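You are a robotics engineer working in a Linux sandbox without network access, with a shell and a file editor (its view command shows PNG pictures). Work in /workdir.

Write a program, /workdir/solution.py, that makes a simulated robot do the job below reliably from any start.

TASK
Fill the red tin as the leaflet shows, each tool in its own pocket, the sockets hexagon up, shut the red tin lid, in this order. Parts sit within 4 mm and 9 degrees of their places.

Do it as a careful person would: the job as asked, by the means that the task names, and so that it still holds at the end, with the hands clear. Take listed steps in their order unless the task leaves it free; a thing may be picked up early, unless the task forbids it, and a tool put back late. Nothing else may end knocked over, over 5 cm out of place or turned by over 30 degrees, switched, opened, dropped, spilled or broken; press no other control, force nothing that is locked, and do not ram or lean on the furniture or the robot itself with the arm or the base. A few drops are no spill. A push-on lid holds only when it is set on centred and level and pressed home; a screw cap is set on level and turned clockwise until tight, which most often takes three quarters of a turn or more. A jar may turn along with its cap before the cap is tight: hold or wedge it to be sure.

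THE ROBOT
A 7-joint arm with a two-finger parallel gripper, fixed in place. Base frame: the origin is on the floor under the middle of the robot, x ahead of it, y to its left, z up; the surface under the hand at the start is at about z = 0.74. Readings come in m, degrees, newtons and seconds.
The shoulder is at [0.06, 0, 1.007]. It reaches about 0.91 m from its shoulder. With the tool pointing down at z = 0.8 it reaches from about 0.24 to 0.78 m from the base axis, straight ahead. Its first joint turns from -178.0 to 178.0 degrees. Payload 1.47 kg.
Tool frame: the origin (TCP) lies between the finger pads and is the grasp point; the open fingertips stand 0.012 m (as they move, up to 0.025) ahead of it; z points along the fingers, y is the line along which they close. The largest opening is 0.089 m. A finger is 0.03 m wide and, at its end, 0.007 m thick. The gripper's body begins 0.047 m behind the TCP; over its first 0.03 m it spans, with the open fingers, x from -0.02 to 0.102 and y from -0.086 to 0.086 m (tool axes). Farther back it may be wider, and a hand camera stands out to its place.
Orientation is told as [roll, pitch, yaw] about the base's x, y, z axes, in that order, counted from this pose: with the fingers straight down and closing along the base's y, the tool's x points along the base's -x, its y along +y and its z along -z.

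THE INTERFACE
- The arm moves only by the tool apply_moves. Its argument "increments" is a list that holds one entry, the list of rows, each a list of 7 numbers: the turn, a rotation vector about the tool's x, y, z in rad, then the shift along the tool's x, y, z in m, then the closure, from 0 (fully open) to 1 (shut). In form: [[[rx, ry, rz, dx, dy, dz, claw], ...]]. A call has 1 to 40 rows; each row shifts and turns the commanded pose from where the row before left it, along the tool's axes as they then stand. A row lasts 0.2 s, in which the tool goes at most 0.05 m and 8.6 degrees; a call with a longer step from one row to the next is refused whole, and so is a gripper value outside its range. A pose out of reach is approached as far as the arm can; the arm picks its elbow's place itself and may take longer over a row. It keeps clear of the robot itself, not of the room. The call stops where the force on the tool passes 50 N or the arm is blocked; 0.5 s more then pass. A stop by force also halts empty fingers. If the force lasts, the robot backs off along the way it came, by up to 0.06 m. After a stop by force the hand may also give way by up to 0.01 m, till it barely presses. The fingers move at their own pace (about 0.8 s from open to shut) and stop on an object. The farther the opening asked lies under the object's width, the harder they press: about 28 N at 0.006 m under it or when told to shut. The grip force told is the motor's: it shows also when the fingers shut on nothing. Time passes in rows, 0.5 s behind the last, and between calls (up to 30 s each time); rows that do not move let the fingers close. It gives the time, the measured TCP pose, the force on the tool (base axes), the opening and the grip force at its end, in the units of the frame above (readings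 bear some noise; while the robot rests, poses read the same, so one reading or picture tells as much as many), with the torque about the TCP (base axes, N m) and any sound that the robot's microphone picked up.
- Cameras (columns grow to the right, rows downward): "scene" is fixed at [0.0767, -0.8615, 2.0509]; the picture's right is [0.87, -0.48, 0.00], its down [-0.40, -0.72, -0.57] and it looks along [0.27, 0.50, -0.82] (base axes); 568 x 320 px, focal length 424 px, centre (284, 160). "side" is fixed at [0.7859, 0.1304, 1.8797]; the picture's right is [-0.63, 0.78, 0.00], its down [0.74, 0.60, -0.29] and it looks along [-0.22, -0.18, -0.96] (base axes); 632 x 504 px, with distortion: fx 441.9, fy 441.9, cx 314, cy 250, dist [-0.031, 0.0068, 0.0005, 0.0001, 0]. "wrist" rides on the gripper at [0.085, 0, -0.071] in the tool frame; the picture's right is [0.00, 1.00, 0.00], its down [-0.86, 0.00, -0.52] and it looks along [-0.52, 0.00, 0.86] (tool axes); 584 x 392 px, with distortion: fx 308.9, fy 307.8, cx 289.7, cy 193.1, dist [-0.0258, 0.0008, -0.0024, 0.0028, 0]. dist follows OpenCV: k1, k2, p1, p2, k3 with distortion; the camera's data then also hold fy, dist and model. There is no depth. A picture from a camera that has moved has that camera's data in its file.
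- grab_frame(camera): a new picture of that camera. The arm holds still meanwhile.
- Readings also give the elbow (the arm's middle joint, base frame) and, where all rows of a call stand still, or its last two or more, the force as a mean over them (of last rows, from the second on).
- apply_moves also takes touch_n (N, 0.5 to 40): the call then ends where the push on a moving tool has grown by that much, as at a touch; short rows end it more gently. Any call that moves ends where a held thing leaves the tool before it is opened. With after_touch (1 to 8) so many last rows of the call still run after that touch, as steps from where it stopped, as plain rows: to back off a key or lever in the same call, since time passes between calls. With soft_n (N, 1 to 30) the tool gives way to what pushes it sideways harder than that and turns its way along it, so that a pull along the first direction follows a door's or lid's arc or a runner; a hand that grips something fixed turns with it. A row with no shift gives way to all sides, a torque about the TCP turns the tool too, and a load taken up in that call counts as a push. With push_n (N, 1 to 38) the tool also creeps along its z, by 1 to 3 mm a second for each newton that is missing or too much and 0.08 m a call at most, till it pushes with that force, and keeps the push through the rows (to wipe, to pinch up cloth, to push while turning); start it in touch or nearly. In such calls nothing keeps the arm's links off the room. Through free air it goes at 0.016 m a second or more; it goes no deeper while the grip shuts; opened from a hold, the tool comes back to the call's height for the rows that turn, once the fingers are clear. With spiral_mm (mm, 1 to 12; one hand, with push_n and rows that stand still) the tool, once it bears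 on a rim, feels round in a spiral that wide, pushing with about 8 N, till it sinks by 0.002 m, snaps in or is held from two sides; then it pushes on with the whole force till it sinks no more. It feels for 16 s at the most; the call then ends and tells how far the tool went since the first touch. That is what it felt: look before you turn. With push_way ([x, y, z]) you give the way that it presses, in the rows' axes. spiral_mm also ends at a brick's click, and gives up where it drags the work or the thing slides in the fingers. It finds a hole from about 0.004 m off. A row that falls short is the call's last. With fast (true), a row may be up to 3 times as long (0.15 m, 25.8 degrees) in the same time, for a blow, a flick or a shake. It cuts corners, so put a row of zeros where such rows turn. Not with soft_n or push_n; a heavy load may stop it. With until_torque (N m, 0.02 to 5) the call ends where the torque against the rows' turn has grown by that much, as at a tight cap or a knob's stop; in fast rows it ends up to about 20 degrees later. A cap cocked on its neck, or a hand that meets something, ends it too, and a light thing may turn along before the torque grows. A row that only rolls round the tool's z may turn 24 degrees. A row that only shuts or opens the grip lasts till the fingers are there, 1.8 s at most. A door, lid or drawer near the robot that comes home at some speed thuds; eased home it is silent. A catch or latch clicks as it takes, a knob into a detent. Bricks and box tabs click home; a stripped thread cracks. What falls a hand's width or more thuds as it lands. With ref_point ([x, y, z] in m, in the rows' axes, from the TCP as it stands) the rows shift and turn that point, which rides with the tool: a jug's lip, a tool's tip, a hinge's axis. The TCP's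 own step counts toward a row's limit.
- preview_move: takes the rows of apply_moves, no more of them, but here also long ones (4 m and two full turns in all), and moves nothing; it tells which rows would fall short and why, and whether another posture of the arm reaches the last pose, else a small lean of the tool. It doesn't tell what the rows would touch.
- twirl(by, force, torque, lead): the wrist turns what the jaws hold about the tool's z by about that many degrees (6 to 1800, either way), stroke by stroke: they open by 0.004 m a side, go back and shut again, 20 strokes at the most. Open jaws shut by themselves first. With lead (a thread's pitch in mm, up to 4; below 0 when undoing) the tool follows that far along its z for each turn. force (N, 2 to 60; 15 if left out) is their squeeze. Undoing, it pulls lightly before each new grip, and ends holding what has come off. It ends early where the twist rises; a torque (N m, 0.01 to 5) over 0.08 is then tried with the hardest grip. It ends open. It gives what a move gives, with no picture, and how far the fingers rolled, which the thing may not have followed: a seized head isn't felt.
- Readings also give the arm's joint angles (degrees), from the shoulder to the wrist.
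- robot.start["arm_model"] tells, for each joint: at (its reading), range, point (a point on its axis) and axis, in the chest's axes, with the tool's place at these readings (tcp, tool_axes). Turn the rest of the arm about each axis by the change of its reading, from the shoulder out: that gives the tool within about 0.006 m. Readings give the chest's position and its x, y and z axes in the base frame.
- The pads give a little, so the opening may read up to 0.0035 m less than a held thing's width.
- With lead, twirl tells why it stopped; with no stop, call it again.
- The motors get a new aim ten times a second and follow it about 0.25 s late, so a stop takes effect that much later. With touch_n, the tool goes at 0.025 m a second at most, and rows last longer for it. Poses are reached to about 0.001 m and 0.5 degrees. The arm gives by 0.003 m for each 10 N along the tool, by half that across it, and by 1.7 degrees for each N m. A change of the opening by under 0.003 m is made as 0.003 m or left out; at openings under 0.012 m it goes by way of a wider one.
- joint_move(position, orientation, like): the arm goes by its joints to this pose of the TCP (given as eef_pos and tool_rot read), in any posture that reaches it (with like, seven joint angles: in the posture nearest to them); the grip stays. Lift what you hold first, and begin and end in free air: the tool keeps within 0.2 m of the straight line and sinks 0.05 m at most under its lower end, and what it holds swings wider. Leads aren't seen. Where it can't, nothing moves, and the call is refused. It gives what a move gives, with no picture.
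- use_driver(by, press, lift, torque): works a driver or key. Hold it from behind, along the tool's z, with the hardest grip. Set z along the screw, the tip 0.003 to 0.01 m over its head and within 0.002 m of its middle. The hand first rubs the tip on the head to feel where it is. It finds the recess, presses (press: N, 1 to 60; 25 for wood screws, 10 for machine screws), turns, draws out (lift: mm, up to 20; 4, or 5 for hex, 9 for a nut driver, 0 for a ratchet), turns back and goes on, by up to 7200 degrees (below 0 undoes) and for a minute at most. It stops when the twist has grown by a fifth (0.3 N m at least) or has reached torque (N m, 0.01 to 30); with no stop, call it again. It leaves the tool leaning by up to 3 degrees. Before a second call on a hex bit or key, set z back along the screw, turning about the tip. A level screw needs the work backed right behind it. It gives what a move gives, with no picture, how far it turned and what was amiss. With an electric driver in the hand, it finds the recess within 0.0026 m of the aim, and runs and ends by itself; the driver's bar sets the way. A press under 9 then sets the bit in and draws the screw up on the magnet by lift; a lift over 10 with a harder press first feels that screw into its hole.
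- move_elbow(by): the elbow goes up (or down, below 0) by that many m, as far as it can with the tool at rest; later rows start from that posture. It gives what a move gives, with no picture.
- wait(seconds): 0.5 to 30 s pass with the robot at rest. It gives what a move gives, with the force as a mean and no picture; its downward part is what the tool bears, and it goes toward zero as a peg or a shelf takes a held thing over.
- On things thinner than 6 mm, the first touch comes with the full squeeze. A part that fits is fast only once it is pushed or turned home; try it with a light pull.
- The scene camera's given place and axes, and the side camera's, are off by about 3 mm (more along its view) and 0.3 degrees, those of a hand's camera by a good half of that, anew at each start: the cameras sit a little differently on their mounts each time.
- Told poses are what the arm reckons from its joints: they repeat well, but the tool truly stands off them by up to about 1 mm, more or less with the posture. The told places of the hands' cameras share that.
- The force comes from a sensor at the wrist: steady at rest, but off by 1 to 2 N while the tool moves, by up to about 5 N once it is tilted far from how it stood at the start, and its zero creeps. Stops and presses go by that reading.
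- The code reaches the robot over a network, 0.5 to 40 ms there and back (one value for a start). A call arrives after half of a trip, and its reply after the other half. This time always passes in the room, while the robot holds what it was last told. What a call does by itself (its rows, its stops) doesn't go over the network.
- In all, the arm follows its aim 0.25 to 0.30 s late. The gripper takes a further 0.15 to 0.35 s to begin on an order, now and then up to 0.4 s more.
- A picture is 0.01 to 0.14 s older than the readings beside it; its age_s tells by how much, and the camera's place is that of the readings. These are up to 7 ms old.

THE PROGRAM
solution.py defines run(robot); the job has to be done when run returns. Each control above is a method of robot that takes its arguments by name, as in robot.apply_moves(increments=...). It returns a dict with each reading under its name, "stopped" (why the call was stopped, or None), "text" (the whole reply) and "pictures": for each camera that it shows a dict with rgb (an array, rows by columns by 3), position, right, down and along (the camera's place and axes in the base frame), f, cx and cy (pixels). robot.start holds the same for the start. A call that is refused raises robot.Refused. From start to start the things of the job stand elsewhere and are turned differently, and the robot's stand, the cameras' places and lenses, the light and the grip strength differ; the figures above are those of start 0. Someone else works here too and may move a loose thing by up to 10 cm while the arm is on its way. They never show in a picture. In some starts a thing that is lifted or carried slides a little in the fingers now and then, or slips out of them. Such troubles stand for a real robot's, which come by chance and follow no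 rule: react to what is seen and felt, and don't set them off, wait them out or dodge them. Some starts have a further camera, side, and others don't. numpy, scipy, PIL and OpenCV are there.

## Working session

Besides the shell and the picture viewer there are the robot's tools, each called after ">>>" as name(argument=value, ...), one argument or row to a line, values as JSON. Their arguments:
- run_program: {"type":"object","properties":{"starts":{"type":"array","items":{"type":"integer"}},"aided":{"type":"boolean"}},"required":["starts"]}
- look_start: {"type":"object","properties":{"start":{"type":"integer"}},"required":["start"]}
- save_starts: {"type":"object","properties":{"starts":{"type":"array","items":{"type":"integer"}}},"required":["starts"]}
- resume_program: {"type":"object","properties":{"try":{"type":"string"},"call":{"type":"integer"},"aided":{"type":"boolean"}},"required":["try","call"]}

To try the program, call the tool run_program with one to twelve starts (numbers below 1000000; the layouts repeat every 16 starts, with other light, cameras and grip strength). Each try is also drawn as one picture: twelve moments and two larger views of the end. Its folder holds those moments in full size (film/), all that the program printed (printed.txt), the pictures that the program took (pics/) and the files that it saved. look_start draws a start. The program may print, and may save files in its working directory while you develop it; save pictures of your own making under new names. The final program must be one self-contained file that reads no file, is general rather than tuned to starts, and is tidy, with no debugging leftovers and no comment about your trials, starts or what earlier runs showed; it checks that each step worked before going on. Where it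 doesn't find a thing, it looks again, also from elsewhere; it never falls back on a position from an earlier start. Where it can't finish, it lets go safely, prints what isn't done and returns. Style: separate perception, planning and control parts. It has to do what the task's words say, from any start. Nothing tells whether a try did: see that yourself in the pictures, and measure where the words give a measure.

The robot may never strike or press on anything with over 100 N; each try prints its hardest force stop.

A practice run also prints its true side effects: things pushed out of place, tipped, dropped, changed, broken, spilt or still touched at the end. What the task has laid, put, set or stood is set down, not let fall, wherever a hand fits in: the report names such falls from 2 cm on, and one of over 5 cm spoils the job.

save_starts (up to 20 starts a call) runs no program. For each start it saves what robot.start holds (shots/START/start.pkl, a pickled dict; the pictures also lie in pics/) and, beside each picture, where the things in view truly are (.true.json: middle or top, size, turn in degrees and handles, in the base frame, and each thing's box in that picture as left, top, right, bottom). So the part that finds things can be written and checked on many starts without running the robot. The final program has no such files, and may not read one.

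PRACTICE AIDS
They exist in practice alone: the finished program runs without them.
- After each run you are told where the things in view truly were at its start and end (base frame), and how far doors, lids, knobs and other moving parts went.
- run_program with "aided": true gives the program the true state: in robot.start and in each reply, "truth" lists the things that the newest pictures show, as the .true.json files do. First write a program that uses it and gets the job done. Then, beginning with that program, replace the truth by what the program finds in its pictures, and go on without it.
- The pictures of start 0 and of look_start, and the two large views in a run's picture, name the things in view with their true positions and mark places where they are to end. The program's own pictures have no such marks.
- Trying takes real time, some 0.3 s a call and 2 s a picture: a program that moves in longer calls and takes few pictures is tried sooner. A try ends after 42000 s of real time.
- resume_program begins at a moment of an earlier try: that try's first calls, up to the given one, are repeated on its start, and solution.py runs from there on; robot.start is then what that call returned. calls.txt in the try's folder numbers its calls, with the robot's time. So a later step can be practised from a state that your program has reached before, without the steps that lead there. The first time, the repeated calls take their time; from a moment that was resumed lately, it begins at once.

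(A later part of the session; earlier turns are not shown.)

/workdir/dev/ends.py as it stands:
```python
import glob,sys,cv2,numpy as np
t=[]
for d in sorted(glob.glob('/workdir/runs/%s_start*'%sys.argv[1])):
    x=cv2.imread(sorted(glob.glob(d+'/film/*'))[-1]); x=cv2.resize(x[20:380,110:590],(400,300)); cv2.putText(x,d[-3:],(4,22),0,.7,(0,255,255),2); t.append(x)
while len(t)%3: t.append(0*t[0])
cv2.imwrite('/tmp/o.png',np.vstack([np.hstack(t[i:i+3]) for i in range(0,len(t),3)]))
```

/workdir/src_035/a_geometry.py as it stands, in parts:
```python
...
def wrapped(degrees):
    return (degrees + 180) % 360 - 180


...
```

>>> run_program(
  starts=[184,185,186,187,188,189],
)

```text
start 184: the program ran to its end; ended at 1354 s after 700 calls; force stops 0; side effects: none; picture: runs/037_start184/film.png
truly, at the start (base frame, m): twenty-two millimetre chrome socket middle [0.653, 0.114, 0.767], turned -158.0 degrees; nineteen millimetre chrome socket middle [0.421, -0.292, 0.755], turned 82.0 degrees; seventeen millimetre chrome socket middle [0.408, -0.117, 0.755], turned 29.0 degrees; fifteen millimetre chrome socket middle [0.619, -0.023, 0.767], turned -90.0 degrees; fourteen millimetre chrome socket middle [0.491, 0.153, 0.755], turned 25.0 degrees; thirteen millimetre chrome socket middle [0.443, -0.227, 0.755], turned -55.0 degrees; twelve millimetre chrome socket middle [0.734, 0.004, 0.767], turned 149.0 degrees; eleven millimetre chrome socket middle [0.58, -0.049, 0.767], turned -176.0 degrees; ten millimetre chrome socket middle [0.499, 0.035, 0.767], turned -90.0 degrees; red cross bit middle [0.692, -0.017, 0.769], turned -90.0 degrees; yellow hex bit middle [0.692, 0.103, 0.769], turned -90.0 degrees; green star bit middle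 [0.692, 0.013, 0.769], turned -90.0 degrees; orange square bit middle [0.692, 0.043, 0.769], turned -90.0 degrees; white triangle bit middle [0.692, 0.073, 0.769], turned -90.0 degrees; large knurled ratchet middle [0.607, -0.412, 0.766], turned -2.0 degrees; small knurled ratchet middle [0.569, -0.484, 0.772], turned 0.0 degrees
truly, at the end (base frame, m): twenty-two millimetre chrome socket middle [0.613, -0.112, 0.772], turned -128.0 degrees; nineteen millimetre chrome socket middle [0.614, -0.149, 0.772], turned 82.0 degrees; seventeen millimetre chrome socket middle [0.613, -0.185, 0.772], turned 29.0 degrees; fifteen millimetre chrome socket middle [0.614, -0.217, 0.772], turned -90.0 degrees; fourteen millimetre chrome socket middle [0.613, -0.248, 0.772], turned 25.0 degrees; thirteen millimetre chrome socket middle [0.612, -0.277, 0.772], turned -55.0 degrees; twelve millimetre chrome socket middle [0.613, -0.305, 0.772], turned 149.0 degrees; eleven millimetre chrome socket middle [0.613, -0.332, 0.772], turned -178.0 degrees; ten millimetre chrome socket middle [0.614, -0.358, 0.772], turned -90.0 degrees; yellow hex bit middle [0.571, -0.334, 0.774], turned -90.0 degrees; orange square bit middle [0.539, -0.333, 0.774], turned -90.0 degrees; white triangle bit middle [0.539, -0.358, 0.774], turned -90.0 degrees; large knurled ratchet middle [0.569, -0.189, 0.775], turned -89.0 degrees; small knurled ratchet middle [0.535, -0.168, 0.776], turned 90.0 degrees; long chrome extension middle [0.504, -0.173, 0.769], turned -90.0 degrees; short chrome extension middle [0.504, -0.312, 0.769], turned -90.0 degrees

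start 185: the program ran to its end; ended at 1331 s after 699 calls; force stops 0; side effects: none; picture: runs/037_start185/film.png
truly, at the start (base frame, m): twenty-two millimetre chrome socket middle [0.726, 0.247, 0.755], turned 123.0 degrees; nineteen millimetre chrome socket middle [0.534, 0.144, 0.767], turned -84.0 degrees; seventeen millimetre chrome socket middle [0.559, 0.193, 0.767], turned -90.0 degrees; fifteen millimetre chrome socket middle [0.626, 0.039, 0.767], turned -102.0 degrees; fourteen millimetre chrome socket middle [0.458, 0.249, 0.755], turned 169.0 degrees; thirteen millimetre chrome socket middle [0.411, 0.107, 0.755], turned -35.0 degrees; twelve millimetre chrome socket middle [0.583, 0.237, 0.755], turned 147.0 degrees; eleven millimetre chrome socket middle [0.661, 0.084, 0.767], turned -19.0 degrees; ten millimetre chrome socket middle [0.463, 0.286, 0.755], turned -146.0 degrees; red cross bit middle [0.692, 0.083, 0.769], turned -90.0 degrees; yellow hex bit middle [0.692, 0.203, 0.769], turned -90.0 degrees; green star bit middle [0.692, 0.113, 0.769], turned -90.0 degrees; blue flat bit middle [0.692, 0.053, 0.769], turned -90.0 degrees; orange square bit middle [0.692, 0.143, 0.769], turned -90.0 degrees; white triangle bit middle [0.692, 0.173, 0.769], turned -90.0 degrees; large knurled ratchet middle [0.581, -0.332, 0.771], turned 0.0 degrees
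truly, at the end (base frame, m): twenty-two millimetre chrome socket middle [0.614, -0.012, 0.772], turned 123.0 degrees; nineteen millimetre chrome socket middle [0.613, -0.05, 0.772], turned -83.0 degrees; seventeen millimetre chrome socket middle [0.613, -0.085, 0.772], turned -90.0 degrees; fifteen millimetre chrome socket middle [0.613, -0.117, 0.772], turned -118.0 degrees; fourteen millimetre chrome socket middle [0.613, -0.148, 0.772], turned 169.0 degrees; thirteen millimetre chrome socket middle [0.613, -0.177, 0.772], turned -35.0 degrees; twelve millimetre chrome socket middle [0.614, -0.205, 0.772], turned 147.0 degrees; eleven millimetre chrome socket middle [0.613, -0.232, 0.772], turned -94.0 degrees; ten millimetre chrome socket middle [0.614, -0.258, 0.772], turned -161.0 degrees; large knurled ratchet middle [0.57, -0.089, 0.775], turned -90.0 degrees; small knurled ratchet middle [0.536, -0.068, 0.776], turned 90.0 degrees; long chrome extension middle [0.503, -0.073, 0.769], turned -90.0 degrees; short chrome extension middle [0.503, -0.211, 0.769], turned -91.0 degrees; red tin lid middle [0.555, -0.132, 0.791], turned to -0.0 degrees (shut 0.0, open 130.0); red tin middle [0.555, -0.132, 0.762], turned -90.0 degrees; grey work board middle [0.617, -0.132, 0.752], turned -90.0 degrees
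truly, parts that move: red tin lid turns from 0 (shut) to 130 (open) degrees: 130 at the start, -0 to 130 on the way, -0 at the end

start 186: the program ran to its end; ended at 1388 s after 721 calls; force stops 0; side effects: none; picture: runs/037_start186/film.png
truly, at the start (base frame, m): twenty-two millimetre chrome socket middle [0.782, 0.161, 0.767], turned 140.0 degrees; nineteen millimetre chrome socket middle [0.508, 0.071, 0.767], turned 72.0 degrees; seventeen millimetre chrome socket middle [0.609, 0.193, 0.767], turned -90.0 degrees; fifteen millimetre chrome socket middle [0.786, 0.077, 0.767], turned -44.0 degrees; fourteen millimetre chrome socket middle [0.547, 0.241, 0.755], turned 107.0 degrees; thirteen millimetre chrome socket middle [0.597, 0.043, 0.767], turned 118.0 degrees; twelve millimetre chrome socket middle [0.707, 0.165, 0.767], turned 88.0 degrees; eleven millimetre chrome socket middle [0.62, 0.084, 0.767], turned 5.0 degrees; ten millimetre chrome socket middle [0.476, 0.133, 0.755], turned -29.0 degrees; red cross bit middle [0.742, 0.083, 0.769], turned -90.0 degrees; yellow hex bit middle [0.742, 0.203, 0.769], turned -90.0 degrees; green star bit middle [0.742, 0.113, 0.769], turned -90.0 degrees; blue flat bit middle [0.742, 0.053, 0.769], turned -90.0 degrees; orange square bit middle [0.742, 0.143, 0.769], turned -90.0 degrees; white triangle bit middle [0.742, 0.173, 0.769], turned -90.0 degrees; large knurled ratchet middle [0.631, -0.332, 0.771], turned 0.0 degrees
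truly, at the end (base frame, m): twenty-two millimetre chrome socket middle [0.663, -0.012, 0.772], turned 141.0 degrees; nineteen millimetre chrome socket middle [0.664, -0.05, 0.772], turned 72.0 degrees; fifteen millimetre chrome socket middle [0.663, -0.117, 0.772], turned -74.0 degrees; fourteen millimetre chrome socket middle [0.664, -0.147, 0.772], turned 106.0 degrees; thirteen millimetre chrome socket middle [0.663, -0.176, 0.772], turned 118.0 degrees; twelve millimetre chrome socket middle [0.663, -0.205, 0.772], turned 178.0 degrees; eleven millimetre chrome socket middle [0.663, -0.232, 0.772], turned 5.0 degrees; ten millimetre chrome socket middle [0.663, -0.258, 0.772], turned -29.0 degrees; large knurled ratchet middle [0.619, -0.089, 0.775], turned -90.0 degrees; small knurled ratchet middle [0.585, -0.068, 0.776], turned 90.0 degrees; long chrome extension middle [0.554, -0.072, 0.769], turned -90.0 degrees; short chrome extension middle [0.553, -0.211, 0.769], turned -90.0 degrees; red tin lid middle [0.605, -0.132, 0.791], turned to -0.0 degrees (shut 0.0, open 130.0); red tin middle [0.605, -0.132, 0.762], turned -90.0 degrees; grey work board middle [0.667, -0.132, 0.752], turned -90.0 degrees
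truly, parts that move: red tin lid turns from 0 (shut) to 130 (open) degrees: 130 at the start, -0 to 130 on the way, -0 at the end

start 187: the program ran to its end; ended at 1634 s after 848 calls; force stops 0; side effects: none; picture: runs/037_start187/film.png
truly, at the start (base frame, m): twenty-two millimetre chrome socket middle [0.793, 0.207, 0.767], turned -36.0 degrees; nineteen millimetre chrome socket middle [0.509, 0.107, 0.767], turned 159.0 degrees; seventeen millimetre chrome socket middle [0.609, 0.193, 0.767], turned -90.0 degrees; fifteen millimetre chrome socket middle [0.669, 0.077, 0.767], turned -90.0 degrees; fourteen millimetre chrome socket middle [0.55, 0.249, 0.755], turned -126.0 degrees; thirteen millimetre chrome socket middle [0.598, 0.26, 0.749], turned 177.0 degrees; twelve millimetre chrome socket middle [0.682, 0.212, 0.767], turned 92.0 degrees; eleven millimetre chrome socket middle [0.804, 0.052, 0.767], turned -5.0 degrees; ten millimetre chrome socket middle [0.532, 0.164, 0.767], turned -58.0 degrees; red cross bit middle [0.742, 0.083, 0.769], turned -90.0 degrees; yellow hex bit middle [0.742, 0.203, 0.769], turned -90.0 degrees; green star bit middle [0.742, 0.113, 0.769], turned -90.0 degrees; blue flat bit middle [0.742, 0.053, 0.769], turned -90.0 degrees; orange square bit middle [0.742, 0.143, 0.769], turned -90.0 degrees; white triangle bit middle [0.742, 0.173, 0.769], turned -90.0 degrees; large knurled ratchet middle [0.631, -0.332, 0.771], turned 0.0 degrees
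truly, at the end (base frame, m): twenty-two millimetre chrome socket middle [0.663, -0.012, 0.772], turned -22.0 degrees; nineteen millimetre chrome socket middle [0.663, -0.05, 0.772], turned 159.0 degrees; seventeen millimetre chrome socket middle [0.663, -0.084, 0.772], turned -90.0 degrees; fifteen millimetre chrome socket middle [0.664, -0.116, 0.772], turned -90.0 degrees; fourteen millimetre chrome socket middle [0.663, -0.147, 0.772], turned -126.0 degrees; thirteen millimetre chrome socket middle [0.663, -0.177, 0.772], turned 1.0 degrees; twelve millimetre chrome socket middle [0.663, -0.204, 0.772], turned 99.0 degrees; eleven millimetre chrome socket middle [0.664, -0.232, 0.772], turned -5.0 degrees; ten millimetre chrome socket middle [0.662, -0.258, 0.772], turned -58.0 degrees; large knurled ratchet middle [0.619, -0.088, 0.775], turned -90.0 degrees; small knurled ratchet middle [0.586, -0.068, 0.776], turned 90.0 degrees; long chrome extension middle [0.554, -0.072, 0.769], turned -90.0 degrees; short chrome extension middle [0.553, -0.211, 0.769], turned -89.0 degrees; red tin lid middle [0.605, -0.132, 0.791], turned to -0.0 degrees (shut 0.0, open 130.0); red tin middle [0.605, -0.132, 0.762], turned -90.0 degrees; grey work board middle [0.667, -0.132, 0.752], turned -90.0 degrees
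truly, parts that move: red tin lid turns from 0 (shut) to 130 (open) degrees: 130 at the start, -0 to 130 on the way, -0 at the end

start 188: the program ran to its end; ended at 1636 s after 829 calls; force stops 0; side effects: none; picture: runs/037_start188/film.png
truly, at the start (base frame, m): twenty-two millimetre chrome socket middle [0.74, 0.277, 0.767], turned 141.0 degrees; nineteen millimetre chrome socket middle [0.439, 0.141, 0.759], turned 144.0 degrees; seventeen millimetre chrome socket middle [0.562, 0.268, 0.767], turned -73.0 degrees; fifteen millimetre chrome socket middle [0.632, 0.139, 0.767], turned 17.0 degrees; fourteen millimetre chrome socket middle [0.428, 0.266, 0.755], turned 169.0 degrees; thirteen millimetre chrome socket middle [0.42, 0.214, 0.755], turned -71.0 degrees; twelve millimetre chrome socket middle [0.604, 0.275, 0.767], turned -156.0 degrees; eleven millimetre chrome socket middle [0.571, 0.146, 0.767], turned 168.0 degrees; ten millimetre chrome socket middle [0.445, 0.321, 0.755], turned -65.0 degrees; red cross bit middle [0.692, 0.133, 0.769], turned -90.0 degrees; yellow hex bit middle [0.692, 0.253, 0.769], turned -90.0 degrees; green star bit middle [0.692, 0.163, 0.769], turned -90.0 degrees; blue flat bit middle [0.692, 0.103, 0.769], turned -90.0 degrees; orange square bit middle [0.692, 0.193, 0.769], turned -90.0 degrees; white triangle bit middle [0.692, 0.223, 0.769], turned -90.0 degrees; large knurled ratchet middle [0.581, -0.282, 0.771], turned 0.0 degrees
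truly, at the end (base frame, m): twenty-two millimetre chrome socket middle [0.613, 0.037, 0.772], turned 140.0 degrees; seventeen millimetre chrome socket middle [0.613, -0.034, 0.772], turned -14.0 degrees; fifteen millimetre chrome socket middle [0.613, -0.067, 0.772], turned 17.0 degrees; fourteen millimetre chrome socket middle [0.613, -0.098, 0.772], turned 169.0 degrees; thirteen millimetre chrome socket middle [0.613, -0.127, 0.772], turned -71.0 degrees; twelve millimetre chrome socket middle [0.613, -0.155, 0.772], turned 32.0 degrees; eleven millimetre chrome socket middle [0.613, -0.183, 0.772], turned 168.0 degrees; ten millimetre chrome socket middle [0.613, -0.209, 0.772], turned -64.0 degrees; large knurled ratchet middle [0.57, -0.039, 0.775], turned -90.0 degrees; small knurled ratchet middle [0.535, -0.018, 0.776], turned 90.0 degrees; long chrome extension middle [0.504, -0.023, 0.769], turned -90.0 degrees; short chrome extension middle [0.502, -0.161, 0.769], turned -90.0 degrees; red tin lid middle [0.555, -0.082, 0.791], turned to -0.0 degrees (shut 0.0, open 130.0); red tin middle [0.555, -0.082, 0.762], turned -90.0 degrees; grey work board middle [0.617, -0.082, 0.752], turned -90.0 degrees
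truly, parts that move: red tin lid turns from 0 (shut) to 130 (open) degrees: 130 at the start, -0 to 130 on the way, -0 at the end

start 189: the program ran to its end; ended at 1425 s after 737 calls; force stops 0; side effects: none; picture: runs/037_start189/film.png
truly, at the start (base frame, m): twenty-two millimetre chrome socket middle [0.659, 0.1, 0.767], turned 10.0 degrees; nineteen millimetre chrome socket middle [0.406, 0.101, 0.755], turned -132.0 degrees; seventeen millimetre chrome socket middle [0.539, 0.19, 0.767], turned -64.0 degrees; fifteen millimetre chrome socket middle [0.74, 0.073, 0.767], turned -91.0 degrees; fourteen millimetre chrome socket middle [0.487, 0.156, 0.767], turned -51.0 degrees; thirteen millimetre chrome socket middle [0.423, -0.045, 0.755], turned -107.0 degrees; twelve millimetre chrome socket middle [0.756, 0.258, 0.749], turned 179.0 degrees; eleven millimetre chrome socket middle [0.559, 0.077, 0.767], turned -90.0 degrees; ten millimetre chrome socket middle [0.433, 0.202, 0.755], turned -50.0 degrees; red cross bit middle [0.692, 0.083, 0.769], turned -90.0 degrees; yellow hex bit middle [0.692, 0.203, 0.769], turned -90.0 degrees; green star bit middle [0.692, 0.113, 0.769], turned -90.0 degrees; blue flat bit middle [0.692, 0.053, 0.769], turned -90.0 degrees; orange square bit middle [0.692, 0.143, 0.769], turned -90.0 degrees; white triangle bit middle [0.692, 0.173, 0.769], turned -90.0 degrees; large knurled ratchet middle [0.581, -0.332, 0.771], turned 0.0 degrees
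truly, at the end (base frame, m): twenty-two millimetre chrome socket middle [0.613, -0.012, 0.772], turned 55.0 degrees; nineteen millimetre chrome socket middle [0.613, -0.05, 0.772], turned -134.0 degrees; seventeen millimetre chrome socket middle [0.613, -0.085, 0.772], turned -63.0 degrees; fifteen millimetre chrome socket middle [0.613, -0.117, 0.772], turned -91.0 degrees; fourteen millimetre chrome socket middle [0.613, -0.148, 0.772], turned -51.0 degrees; thirteen millimetre chrome socket middle [0.613, -0.177, 0.772], turned -107.0 degrees; twelve millimetre chrome socket middle [0.613, -0.205, 0.772], turned -28.0 degrees; eleven millimetre chrome socket middle [0.614, -0.231, 0.772], turned -90.0 degrees; ten millimetre chrome socket middle [0.614, -0.258, 0.772], turned -64.0 degrees; large knurled ratchet middle [0.57, -0.088, 0.775], turned -90.0 degrees; small knurled ratchet middle [0.535, -0.069, 0.776], turned 90.0 degrees; long chrome extension middle [0.504, -0.072, 0.769], turned -90.0 degrees; short chrome extension middle [0.504, -0.211, 0.769], turned -90.0 degrees; red tin lid middle [0.555, -0.132, 0.791], turned to -0.0 degrees (shut 0.0, open 130.0); red tin middle [0.555, -0.132, 0.762], turned -90.0 degrees; grey work board middle [0.617, -0.132, 0.752], turned -90.0 degrees
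truly, parts that move: red tin lid turns from 0 (shut) to 130 (open) degrees: 130 at the start, -0 to 130 on the way, -0 at the end
```

```bash
cd /workdir && for d in runs/037_*; do echo "$d: $(cat $d/printed.txt | head -5) pics $(ls $d/pics | grep -c png)"; done; python3 dev/ends.py 037; grep -n -E "def between|wrapped|between\(" solution.py; ls runs/037_start184/pics | tail -8; tail -30 runs/037_start184/calls.txt | cut -c1-150
```

```text
runs/037_start184:  pics 191
runs/037_start185:  pics 191
runs/037_start186:  pics 191
runs/037_start187:  pics 237
runs/037_start188:  pics 236
runs/037_start189:  pics 196
35:def angle_between(a, b):
39:def wrapped(degrees):
117:    def between(frame, low, high, round=False):
251:        askew = angle_between(self.pose.x, seat.x) > (9 if self.kind.upright else 4.5)
257:    solids = [Solid.between(part.pose, (a, -r, -r), (b, r, r), round=True) for a, b, r in part.kind.body]
261:        solids.append(Solid.between(drive, (-half, -radius, -radius), (21 * MM, radius, radius), round=True))
297:    return Solid.between(tin, (*(BOARD_MIDDLE - BOARD_HALF), TABLE_W), (*(BOARD_MIDDLE + BOARD_HALF), BOARD_W))
301:    return Solid.between(tin, (*-TIN_HALF, BOARD_W), (*TIN_HALF, RIM_W))
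305:    return Solid.between(lid_frame(tin, angle), (-LID_LENGTH, -TIN_HALF[1], 0), (0, TIN_HALF[1], LID_DEPTH))
310:    return Solid.between(foot, (0, v_from, 0), (0.1, WALL_V, 0.31))
558:    mouth = Solid.between(lid, (-GROOVE_WIDTH, -inner, 0), (-5 * MM, inner, 0.1 * MM))
959:    if leaning.contrast < 1.25 * upright.contrast or angle_between(leaning.axis, UP) > 32:
961:    return leaning if angle_between(leaning.axis, UP) > 6 else replace(leaning, axis=UP)
1004:        if view.at(view.free, points).min() > 0.5 and 15 < angle_between(socket.pose.x, view.camera.p - socket.pose.p) < 165:
1162:def between(start, end, step, degrees=7.0):
1201:        self.floors = [Solid.between(tin, (-1, -1, TABLE_W - 0.1), (1, 1, TABLE_W)), board_solid(tin),
1202:                       Solid.between(tin, (-u, -v, BOARD_W), (u, v, TROUGH_W))]
1203:        self.floors += [Solid.between(tin, (a, c, BOARD_W), (b, d, 0))
1205:        self.floors += [Solid.between(tin, (a, c, BOARD_W), (b, d, RIM_W)) for a, b, c, d in (
1208:        self.floors += [Solid.between(tin, (u - 2 * MM, -v, BOARD_W), (u + 4 * MM, v, RIM_W + 1.5 * MM)),      # the hinge
1209:                        Solid.between(lid, (GROOVE[0], -v, 0), (0, v, LID_DEPTH))]
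1210:        self.tall = [Solid.between(lid, (x0, y0, z0), (x1, y1, LID_DEPTH + 2 * MM)) for x0, x1, y0, y1, z0 in (
1214:                      Solid.between(tin, (-1, WALL_V, -1), (1, 1, 1)), Solid.between(tin, (WALL_U, -1, -1), (1, 1, 1))]
1247:        turning = [start] + between(start, Pose(goal.p, goal.R), step=1.0, degrees=15)
1263:            way = [tool for a, b in zip(stops, stops[1:]) for tool in between(a, b, 0.015, 10)]
1264:            rises = between(start, ends[0], 0.02)[1:] + between(goal, ends[1], 0.02)
1275:        off_centre = angle_between(-direction @ np.array(options), unit(CAMERA_LOOKS + (0.08, 0, 0)))
1385:        lean = angle_between(tool.z, -UP)
1624:            leg = between(last, point, step)
1640:        if self.send(between(start, target, step), touch_n=force):
1726:            if len(views) < count and all(angle_between(direction, other) > 17 for other in taken):
717_wrist.json
717_wrist.png
719_wrist.json
719_wrist.png
734_wrist.json
734_wrist.png
747_wrist.json
747_wrist.png
671 1296.0 s apply_moves
672 1297.7 s apply_moves
673 1302.7 s apply_moves
674 1304.2 s apply_moves
675 1305.8 s apply_moves
676 1306.6 s move_elbow
677 1307.4 s apply_moves
678 1309.1 s apply_moves
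679 1311.1 s apply_moves
680 1311.1 s grab_frame
681 1313.1 s move_elbow
682 1313.8 s apply_moves
683 1315.2 s apply_moves
684 1317.1 s apply_moves
685 1319.3 s apply_moves
686 1320.6 s apply_moves
687 1327.6 s apply_moves
688 1328.7 s apply_moves
689 1330.3 s apply_moves
690 1331.4 s apply_moves
691 1332.8 s apply_moves
692 1335.3 s apply_moves
693 1335.4 s grab_frame
694 1337.0 s apply_moves
695 1339.0 s apply_moves
696 1341.1 s apply_moves
697 1346.9 s apply_moves
698 1348.3 s apply_moves
699 1351.3 s apply_moves
700 1354.3 s apply_moves
```

View /tmp/o.png

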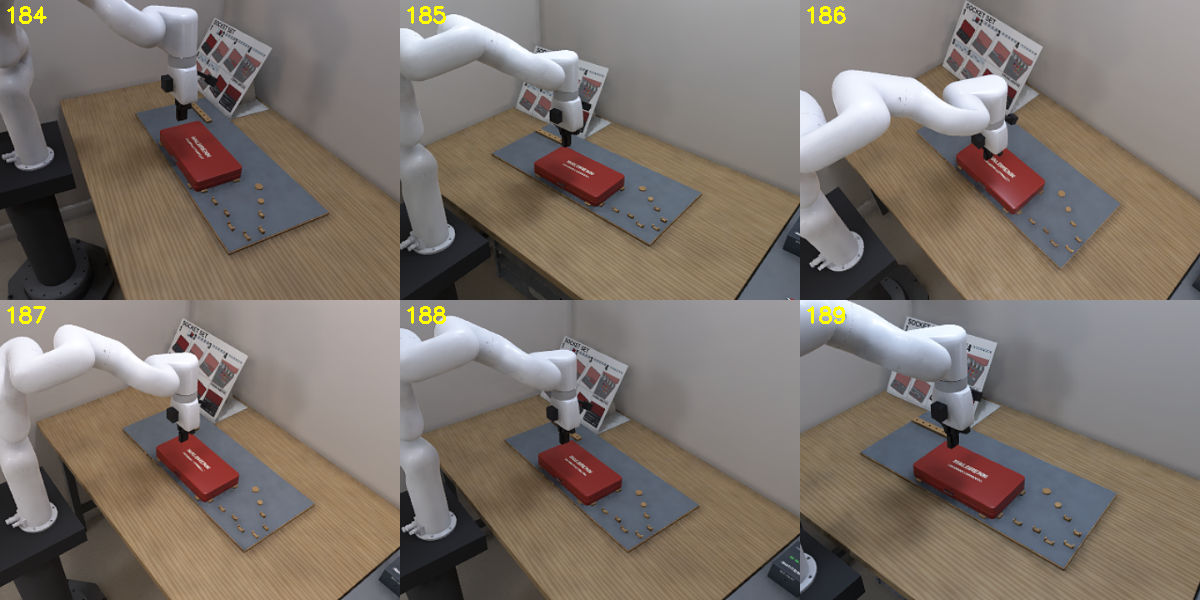

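```bash
cd /workdir && cat > dev/tins2.py <<'E'
import glob,sys,cv2,numpy as np
t=[]; k=int(sys.argv[2]) if len(sys.argv)>2 else 2
for d in sorted(glob.glob('/workdir/runs/%s_start*'%sys.argv[1])):
    f=sorted(glob.glob(d+'/pics/*_wrist.png'),key=lambda s:int(s.split('/')[-1].split('_')[0]))
    x=cv2.imread(f[-k])
    x=cv2.resize(np.ascontiguousarray(x[10:220,135:450]),(472,315),interpolation=cv2.INTER_CUBIC); cv2.putText(x,d[-3:],(4,22),0,.7,(0,255,255),2); t.append(x)
while len(t)%3: t.append(0*t[0])
cv2.imwrite('/tmp/o.png',np.vstack([np.hstack(t[i:i+3]) for i in range(0,len(t),3)]))
E
python3 dev/tins2.py 037; sed -n 36,42p solution.py
```

```text
    return np.degrees(np.arccos(np.clip(dot(unit(a), unit(b)), -1, 1)))


def wrapped(degrees):
    return (degrees + 180) % 360 - 180
```

View /tmp/o.png

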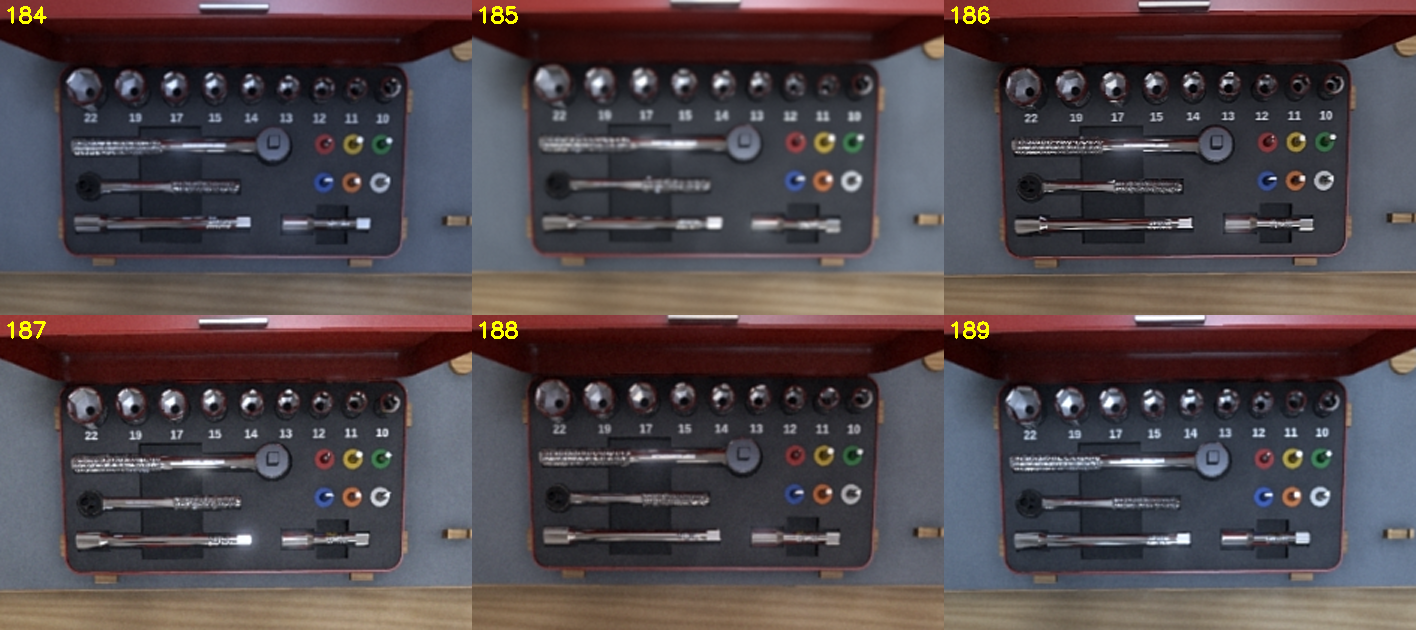

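```bash
cd /workdir && python3 - <<'E'
p='src/a_geometry.py'; s=open(p).read()
s=s.replace('''def wrapped(degrees):
    return (degrees + 180) % 360 - 180


''','')
open(p,'w').write(s)
E
grep -n wrapped dev/*.py | head; cat src/s_job.py
```

```text
# ======================================================================================
# Control: the job
# ======================================================================================

HOME = Pose(np.array([0.52, 0.0, 1.12]), attitude(180, 20))
STEPS_PER_TOOL = 12
TOUCH = 3.0
# Camera places over the tin, with the tool's yaw and pitch, that tell the camera's mount from the tin's place.
CALIBRATION_VIEWS = (((0, 0, 0.22), 180, 15), ((-0.015, -0.14, 0.18), 90, 0), ((-0.015, -0.02, 0.18), 90, 0),
                     ((-0.015, 0.04, 0.18), 270, 0), ((-0.015, 0.16, 0.18), 270, 0))
SURVEY_PLACES = [(0.14, 0.24), (0.14, 0.42), (-0.03, 0.44), (-0.03, 0.22), (0.04, 0.07), (0.04, -0.07), (-0.03, -0.22),
                 (-0.03, -0.44), (0.14, -0.24), (0.14, -0.42)] + [(-0.2, v) for v in (-0.44, -0.22, 0, 0.22, 0.44)]


class Job:
    """Keeps track of where the tools are and brings them into the tin one by one."""

    def __init__(self, robot):
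        self.arm = Arm(robot)
        self.bench = None
        self.loose, self.seated = [], set()
        self.held = None            # the part between the fingers, in the tool's frame
        self.vain_surveys = 0

    @property
    def tin(self):
        return self.bench.tin

    @property
    def missing(self):
        return [kind for kind in LEAFLET_ORDER if kind not in self.seated]

    def parts(self, but=None):
        """All tools whose places are known, but for one sighting or seated kind."""
        seated = [Part(kind, self.tin @ kind.seat) for kind in LEAFLET_ORDER if kind in self.seated and kind is not but]
        return [sighting.part for sighting in self.loose if sighting is not but] + seated

    def scene(self, but=None):
        return Scene(self.tin, self.parts(but), self.bench.fittings, self.bench.lid)

    # ---------------------------------------------------------------------- moving about

    def go(self, goal, scene=None, opening=None):
        """Travel to a tool pose, the empty fingers opening as given on the way."""
        arm, scene = self.arm, scene or self.scene()
        final = arm.opening if opening is None else opening
        if self.held is None and 25 < arm.swivel < 70:
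            arm.raise_elbow()
        way = scene.route(arm.aim, goal, {arm.opening, final}, self.held)
        if self.held is None and (way is None or arm.swivel > 35):
            arm.travel(scene.route(arm.aim, HOME, [arm.opening]) or [arm.aim.moved(UP * 0.12)])
            arm.unwind(HOME)
            way = scene.route(HOME, goal, [final])
        if way is None:
            raise Setback("there is no clear way for the arm")
        arm.travel(way, opening=opening)

    def look_at(self, target, directions, distance, count=1):
        """So many views of a place, from the first directions that the camera can get to and that lie well apart."""
        views, taken, scene = [], [], self.scene()
        for direction in directions:
            if len(views) < count and all(angle_between(direction, other) > 17 for other in taken):
                tool = scene.lookout(target, direction, distance, self.arm.aim)
                if tool is not None:
                    with suppress(Setback):
                        self.go(tool, scene, FULL_OPENING)
                        views.append(self.arm.look())
                        taken.append(direction)
        return views

    def look_closely(self, sighting):
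        """Views from round a standing part, or across and along a lying one; from new sides after a failed grip."""
        part, anew = sighting.part, turn(UP, 20 * len(sighting.failed_grips))
        if part.standing:
            directions = sight_lines(anew @ self.tin.x, (100, 180, -100, 45, -45, 140, -140, 0))
            return self.look_at(part.pose.p + UP * 0.01, directions, 0.165, 3)
        directions = sight_lines(anew @ part.pose.y, (0, 90, 180, 270, 45, 135, 225, 315))
        return self.look_at(part.pose.p, directions, 0.21 if part.kind.half_length > 0.05 else 0.165, 4)

    def look_into_tin(self, place, distance):
        return self.look_at(self.tin.point(place), sight_lines(self.tin.x, (-140, 70, 140, -70, 180), 0.6), distance, 2)

    # ---------------------------------------------------------------------- finding things

    def get_bearings(self):
        """Find the tin, and measure its place together with the hand camera's mount."""
        arm = self.arm
        arm.set_opening(FULL_OPENING)
        for shift in ((0, 0, 0), (0, -0.15, 0), (0, 0.15, 0), (-0.08, -0.3, 0), (-0.08, 0.3, 0), (0.04, 0, -0.06)):
            arm.unwind(HOME.moved(shift))
            tin = find_tin(arm.look())
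            if tin is None:
                continue
            self.bench, views = Bench(tin), []
            for camera, yaw, pitch in CALIBRATION_VIEWS:
                axes = tin.R @ attitude(yaw, pitch)
                with suppress(Setback):
                    self.go(Pose(tin.point(camera) - axes @ CAMERA_MOUNT, axes))
                    views.append(arm.look())
            _, tin, misfit = calibrate(views, tin)
            if misfit < 0.6:
                self.bench = Bench(tin)
                arm.mount, tin, _ = calibrate(views, tin, self.feel_foam())
                self.bench = Bench(tin, tints=foam_tints([View(v.picture, v.opening, arm.mount) for v in views], tin))
                return
        raise Setback("the tin was not found")

    def feel_foam(self):
        """The foam's height by touch, or None if nothing is felt about where it was seen."""
        spot = Pose(self.tin.point((0, -0.045, fingertip_reach(0))), self.tin.R @ attitude(270))
        self.go(spot.moved(UP * 0.03), opening=0)
        self.arm.shift(-UP * 0.02)
        left = self.arm.feel(spot.moved(-UP * 6 * MM), TOUCH, 2 * MM)
        height = self.arm.pose.p[2] - fingertip_reach(0)
        self.arm.shift(UP * 0.04)
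        return height if 0 < left < 12 * MM else None

    def follow_tin(self):
        """The tin's frame as it is seen from here. If the tin has been nudged, that is its place from now on."""
        marks = [index for index, colour in enumerate([None] * len(SOCKETS) + list(RING_TABLE))
                 if all(other.colour != colour for other in self.seated)]
        seen = relocate_tin(self.arm.look(), self.tin, marks)
        if np.linalg.norm((seen.p - self.tin.p)[:2]) > 1.6 * MM:
            self.bench = replace(self.bench, tin=Pose(np.r_[seen.p[:2], self.tin.p[2]], seen.R))
        return seen

    def survey(self):
        """Look over the whole table for tools that are not accounted for; each time from other places."""
        offset = 0.06 * circle(3)[self.vain_surveys % 3] * (self.vain_surveys > 0)
        height = 0.3 - 0.03 * self.vain_surveys
        directions = [UP] + sight_lines(-self.tin.x, (0, 60, -60), 0.3)
        views = [view for u, v in SURVEY_PLACES
                 for view in self.look_at(self.tin.point((u, v, TABLE_W)) + offset, directions, height)]
        if not self.bench.fittings:
            self.bench = replace(self.bench, wood=wood_tone(views, self.tin))
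            self.bench = replace(self.bench, fittings=find_fittings([Evidence(view, self.bench) for view in views], self.tin))
        found = find_parts(views, self.bench, WORK_AREA, self.missing, self.parts())
        self.loose += [Sighting(match.part) for match in found]

    def study(self, sighting):
        """Replace a sighting by what a close look shows there."""
        views = self.look_closely(sighting)
        self.loose.remove(sighting)
        closer = study(views, self.bench, sighting.part.pose.p, self.missing, self.parts()) if views else None
        if closer:
            self.loose.append(replace(closer, failed_grips=sighting.failed_grips))

    def study_all(self, wanted):
        for sighting in sorted(self.loose, key=lambda s: s.part.pose.p[1]):
            if wanted(sighting.part) and not sighting.studied:
                self.study(sighting)

    def take_stock(self, kind):
        """The missing kinds that this one could be mistaken for, and close sightings of them."""
        def alike(other):
            return other is kind or (kind.upright and other.family == kind.family)

        kinds, surveyed = list(filter(alike, self.missing)), False
        while True:
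            self.study_all(lambda part: alike(part.kind))
            sightings = [sighting for sighting in self.loose if alike(sighting.part.kind)]
            if len([s for s in sightings if len(s.failed_grips) < 4]) >= len(kinds):
                self.vain_surveys = 0
                return kinds, sightings
            self.vain_surveys += surveyed
            if self.vain_surveys >= 4:
                return kinds, sightings
            if self.vain_surveys == 1:
                self.study_all(lambda part: True)       # it may have been taken for a tool of another family
            if self.vain_surveys == 2:
                self.clear_behind_lid(kind)
                self.loose = [s for s in self.loose if s.given_up]
            self.survey()
            surveyed = True

    # ---------------------------------------------------------------------- handling a tool

    def pick_up(self, sighting, transfer):
        """Take the part; False if the last look before the grip gives reason to think again."""
        arm, seen_at = self.arm, sighting.part.pose.p
        self.go(transfer.pick.moved(-transfer.pick.z * APPROACH), self.scene(sighting), transfer.opening)
        if not confirm(arm.look(), self.bench, sighting, self.parts(sighting)):
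            raise Setback("the tool is no longer where it was seen")
        if transfer.to_seat and self.choose(transfer.part.kind) is not sighting:
            return False
        shift = sighting.part.pose.p - seen_at
        if arm.feel(transfer.pick.moved(shift), TOUCH, 4 * MM) > 2.5 * MM:
            raise Setback("the fingers met something on their way to the tool")
        if transfer.part.kind.family == "bit" and not transfer.part.standing:
            self.skim_ground()
        arm.set_opening(0)
        slack = 1.5 * MM if transfer.to_seat else 0.55 * transfer.width if in_groove(self.tin, seen_at) else 4 * MM
        if abs(arm.opening - transfer.width) > slack:
            arm.set_opening(transfer.opening)
            raise Setback("the fingers did not close on the tool as they should")
        self.held = gripped(transfer.part.kind, arm.pose.inverse() @ transfer.part.pose.moved(shift))
        self.loose.remove(sighting)
        arm.shift(UP * LIFT)
        return True

    def skim_ground(self):
        """Bring the fingertips right down to the ground, so that they get under a thin part's middle."""
        planned = self.arm.aim
        if not self.arm.feel(planned.moved(-UP * 5 * MM), TOUCH, 1.5 * MM):
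            self.arm.travel([planned])

    def draw_out(self, sighting):
        """Press the closed fingertips on a lying part and draw it into the open. False if there is no way to."""
        arm, part = self.arm, sighting.part
        drag = plan_drag(self.scene(sighting), HOME, part)
        if drag is None:
            return False
        touch, pull = drag
        with suppress(Setback):
            self.go(touch.moved(UP * HOVER - touch.z * APPROACH), opening=0)
            if arm.feel(touch.moved(UP * HOVER), TOUCH, 4 * MM) < 2 * MM:
                stages = int(np.linalg.norm(pull) / (10 * MM)) + 1
                for _ in range(stages):
                    arm.feel(Pose(np.r_[arm.aim.p[:2], touch.p[2] - 10 * MM], touch.R), TOUCH, 1.5 * MM)
                    arm.shift(-UP * 1.5 * MM)
                    arm.feel(arm.aim.moved(pull / stages), 15, 4 * MM)
                    arm.shift(UP * 2.5 * MM)
                part = Part(part.kind, part.pose.moved((arm.pose.p - touch.p) * (0.85, 0.85, 0)))
            arm.shift(UP * HOVER - touch.z * APPROACH)
        self.loose.remove(sighting)
        self.loose.append(Sighting(part))
        return True

    def lower(self, tool, step=2.5 * MM):
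        """Lower the load until it or a finger is borne; returns how far that is above the given pose."""
        self.arm.feel(tool.moved(-UP * 5 * MM), TOUCH, step)
        if self.arm.opening < 3 * MM:
            raise Setback("the tool slipped out of the fingers")
        return self.arm.pose.p[2] - tool.p[2]

    def release(self):
        part, self.held = Part(self.held.kind, self.arm.pose @ self.held.pose), None
        self.arm.set_opening(self.arm.opening + RELEASE_ROOM)
        self.arm.shift(UP * 0.035)
        return part

    def set_down(self, place):
        """Set the load down on bare ground; it will be looked at afresh."""
        self.go(place.moved(UP * ABOVE))
        self.arm.shift(UP * (8 * MM - ABOVE))
        self.lower(place, 2 * MM)
        self.loose.append(Sighting(self.release()))

    def insert(self, transfer):
        """Put the load into its pocket, feeling round for it if need be, and let go."""
        arm, kind = self.arm, self.held.kind
        self.go(transfer.place.moved(UP * ABOVE))
        depth = kind.sink - (transfer.goal.p - self.tin.point(kind.seat.p))[2]
        in_tin = self.tin.inverse() @ transfer.goal
        goal = self.follow_tin() @ in_tin
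        place = transfer.place.moved(goal.p - (transfer.place @ self.held.pose).p)
        for offset in search_offsets(kind, goal):
            arm.travel([place.moved(offset + UP * (depth + 4 * MM))], 0.012)
            short = self.lower(place.moved(offset))
            entered = short < depth - 3 * MM
            if entered and short > 2 * MM:
                arm.feel(place.moved(offset), 12, 2 * MM)       # a firmer push centres it
                if not kind.upright:                            # a long tool may be in with one end only
                    arm.shift(UP * 4 * MM)
                    entered = self.lower(place.moved(offset)) < 2 * MM
            if entered:
                self.release()
                return
        arm.shift(UP * LIFT)
        raise Setback("the tool does not go into its pocket")

    def check_seat(self, kind):
        """Look into a pocket and note whether its tool is there."""
        views = self.look_into_tin(kind.seat.p, 0.21 if kind.half_length > 0.05 else 0.18)
        self.seated.discard(kind)
        if views and in_its_seat(views, self.bench, kind, self.parts()):
            self.seated.add(kind)
        return kind in self.seated

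    def let_go(self):
        """After a setback: set down what is still held, on bare ground if it can be, and lift the hand clear."""
        arm = self.arm
        if self.held is not None and arm.opening > 3 * MM:
            with suppress(Setback):
                part = Part(self.held.kind, arm.pose @ self.held.pose)
                place = next(iter(refuges(self.scene(), arm.aim, part, arm.opening)), None)
                if place is not None:
                    self.set_down(place)
        if self.held is not None and arm.opening > 3 * MM:
            with suppress(Setback):
                self.lower(Pose(np.r_[arm.aim.p[:2], self.tin.p[2] + TABLE_W], arm.aim.R))
                self.loose.append(Sighting(self.release()))
        if self.held is not None:
            self.loose, self.held = [], None        # what fell may have knocked others over: all are sought anew
        with suppress(Setback):
            arm.shift(UP * max(self.tin.p[2] + 0.07 - arm.aim.p[2], 0))

    def choose(self, kind):
        """The sighting to handle next for the sake of this kind. Fallen sockets are stood up before any is sized."""
        kinds, sightings = self.take_stock(kind)
        fallen = [s for s in sightings if kind.family == "socket" and s.part.fallen and not s.given_up]
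        return fallen[0] if fallen else identify(sightings, kinds, self.bench).get(kind)

    def carry_out(self, sighting, transfer):
        """Make one transfer; True if the part may now be in its pocket."""
        try:
            if not self.pick_up(sighting, transfer):
                return False
            if transfer.to_seat:
                self.insert(transfer)
            else:
                self.set_down(transfer.place)
            return transfer.to_seat
        except Setback:
            sighting.studied = False
            sighting.failed_grips.append(transfer.pick)
            lost_at_seat = self.held is not None and np.linalg.norm(self.arm.pose.p - transfer.place.p) < 0.05
            self.let_go()
            return lost_at_seat and transfer.to_seat

    def move_on(self, sighting, part):
        """Make the next move with a part; True if it may now be in its pocket."""
        self.study_all(lambda other: np.linalg.norm(other.pose.p - part.pose.p) < 0.05 and other.kind.upright)
        transfer = plan_step(self.scene(sighting), HOME, part, sighting.failed_grips)
        if not part.standing and (transfer is None or len(sighting.failed_grips) == 2) and self.draw_out(sighting):
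            return False
        sighting.out_of_reach = transfer is None
        return transfer is not None and self.carry_out(sighting, transfer)

    def clear_behind_lid(self, kind):
        """Stand the lid up, bring out the tools of this kind that it hid or hemmed in, and lay it back."""
        def hidden(part):
            return behind_lid(self.tin, part)

        if turn_lid(self, LID_UPRIGHT):
            self.loose = [s for s in self.loose if not hidden(s.part)]
            directions = [UP] + sight_lines(self.tin.x, (90, -90, 0), 0.45)
            views = [view for v in (-0.11, 0, 0.11)
                     for view in self.look_at(self.tin.point((0.17, v, BOARD_W)), directions, 0.26, 2)]
            found = find_parts(views, self.bench, BEHIND_LID, [kind], self.parts())
            self.loose += [Sighting(match.part) for match in found if hidden(match.part)]
            for _ in range(STEPS_PER_TOOL):
                self.study_all(hidden)
                sighting = next((s for s in self.loose if hidden(s.part) and not s.given_up), None)
                if sighting is not None:
                    self.move_on(sighting, sighting.part)
        if not turn_lid(self, LID_OPEN):
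            raise Setback("the lid could not be laid back")

    def put_away(self, kind):
        """Bring one tool into its pocket, by way of as many other moves as that takes."""
        for sighting in self.loose:
            sighting.out_of_reach = False
        for _ in range(STEPS_PER_TOOL):
            sighting = self.choose(kind)
            if sighting is None or sighting.given_up:
                return
            part = sighting.part if sighting.part.fallen else Part(kind, sighting.part.pose)
            if part.kind is kind and part.at_home(self.tin):
                self.loose.remove(sighting)
                self.seated.add(kind)
                return
            if self.move_on(sighting, part) and self.check_seat(kind):
                return
            if sighting.out_of_reach and behind_lid(self.tin, part):
                self.clear_behind_lid(kind)

    def fill(self):
        """Go through the leaflet's steps, then over the tin, and make up for what is amiss."""
        for _ in range(2):
            for step in LEAFLET_STEPS:
                for kind in step * 2:       # what was hemmed in at first may be free once the others have gone
                    if kind not in self.seated:
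                        self.put_away(kind)
            self.check_tin()
            if not self.missing:
                return
            self.loose, self.vain_surveys = [], 0

    def check_tin(self):
        """Look over the whole tin, and more closely into each pocket that does not seem to hold its tool."""
        for middle in (-0.08, 0.08):
            views = self.look_into_tin((0, middle, 0), 0.23)
            for kind in LEAFLET_ORDER:
                if (kind.seat.p[1] > 0) == (middle > 0):
                    if kind not in self.seated or not views or not in_its_seat(views, self.bench, kind, self.parts(kind)):
                        self.check_seat(kind)
```

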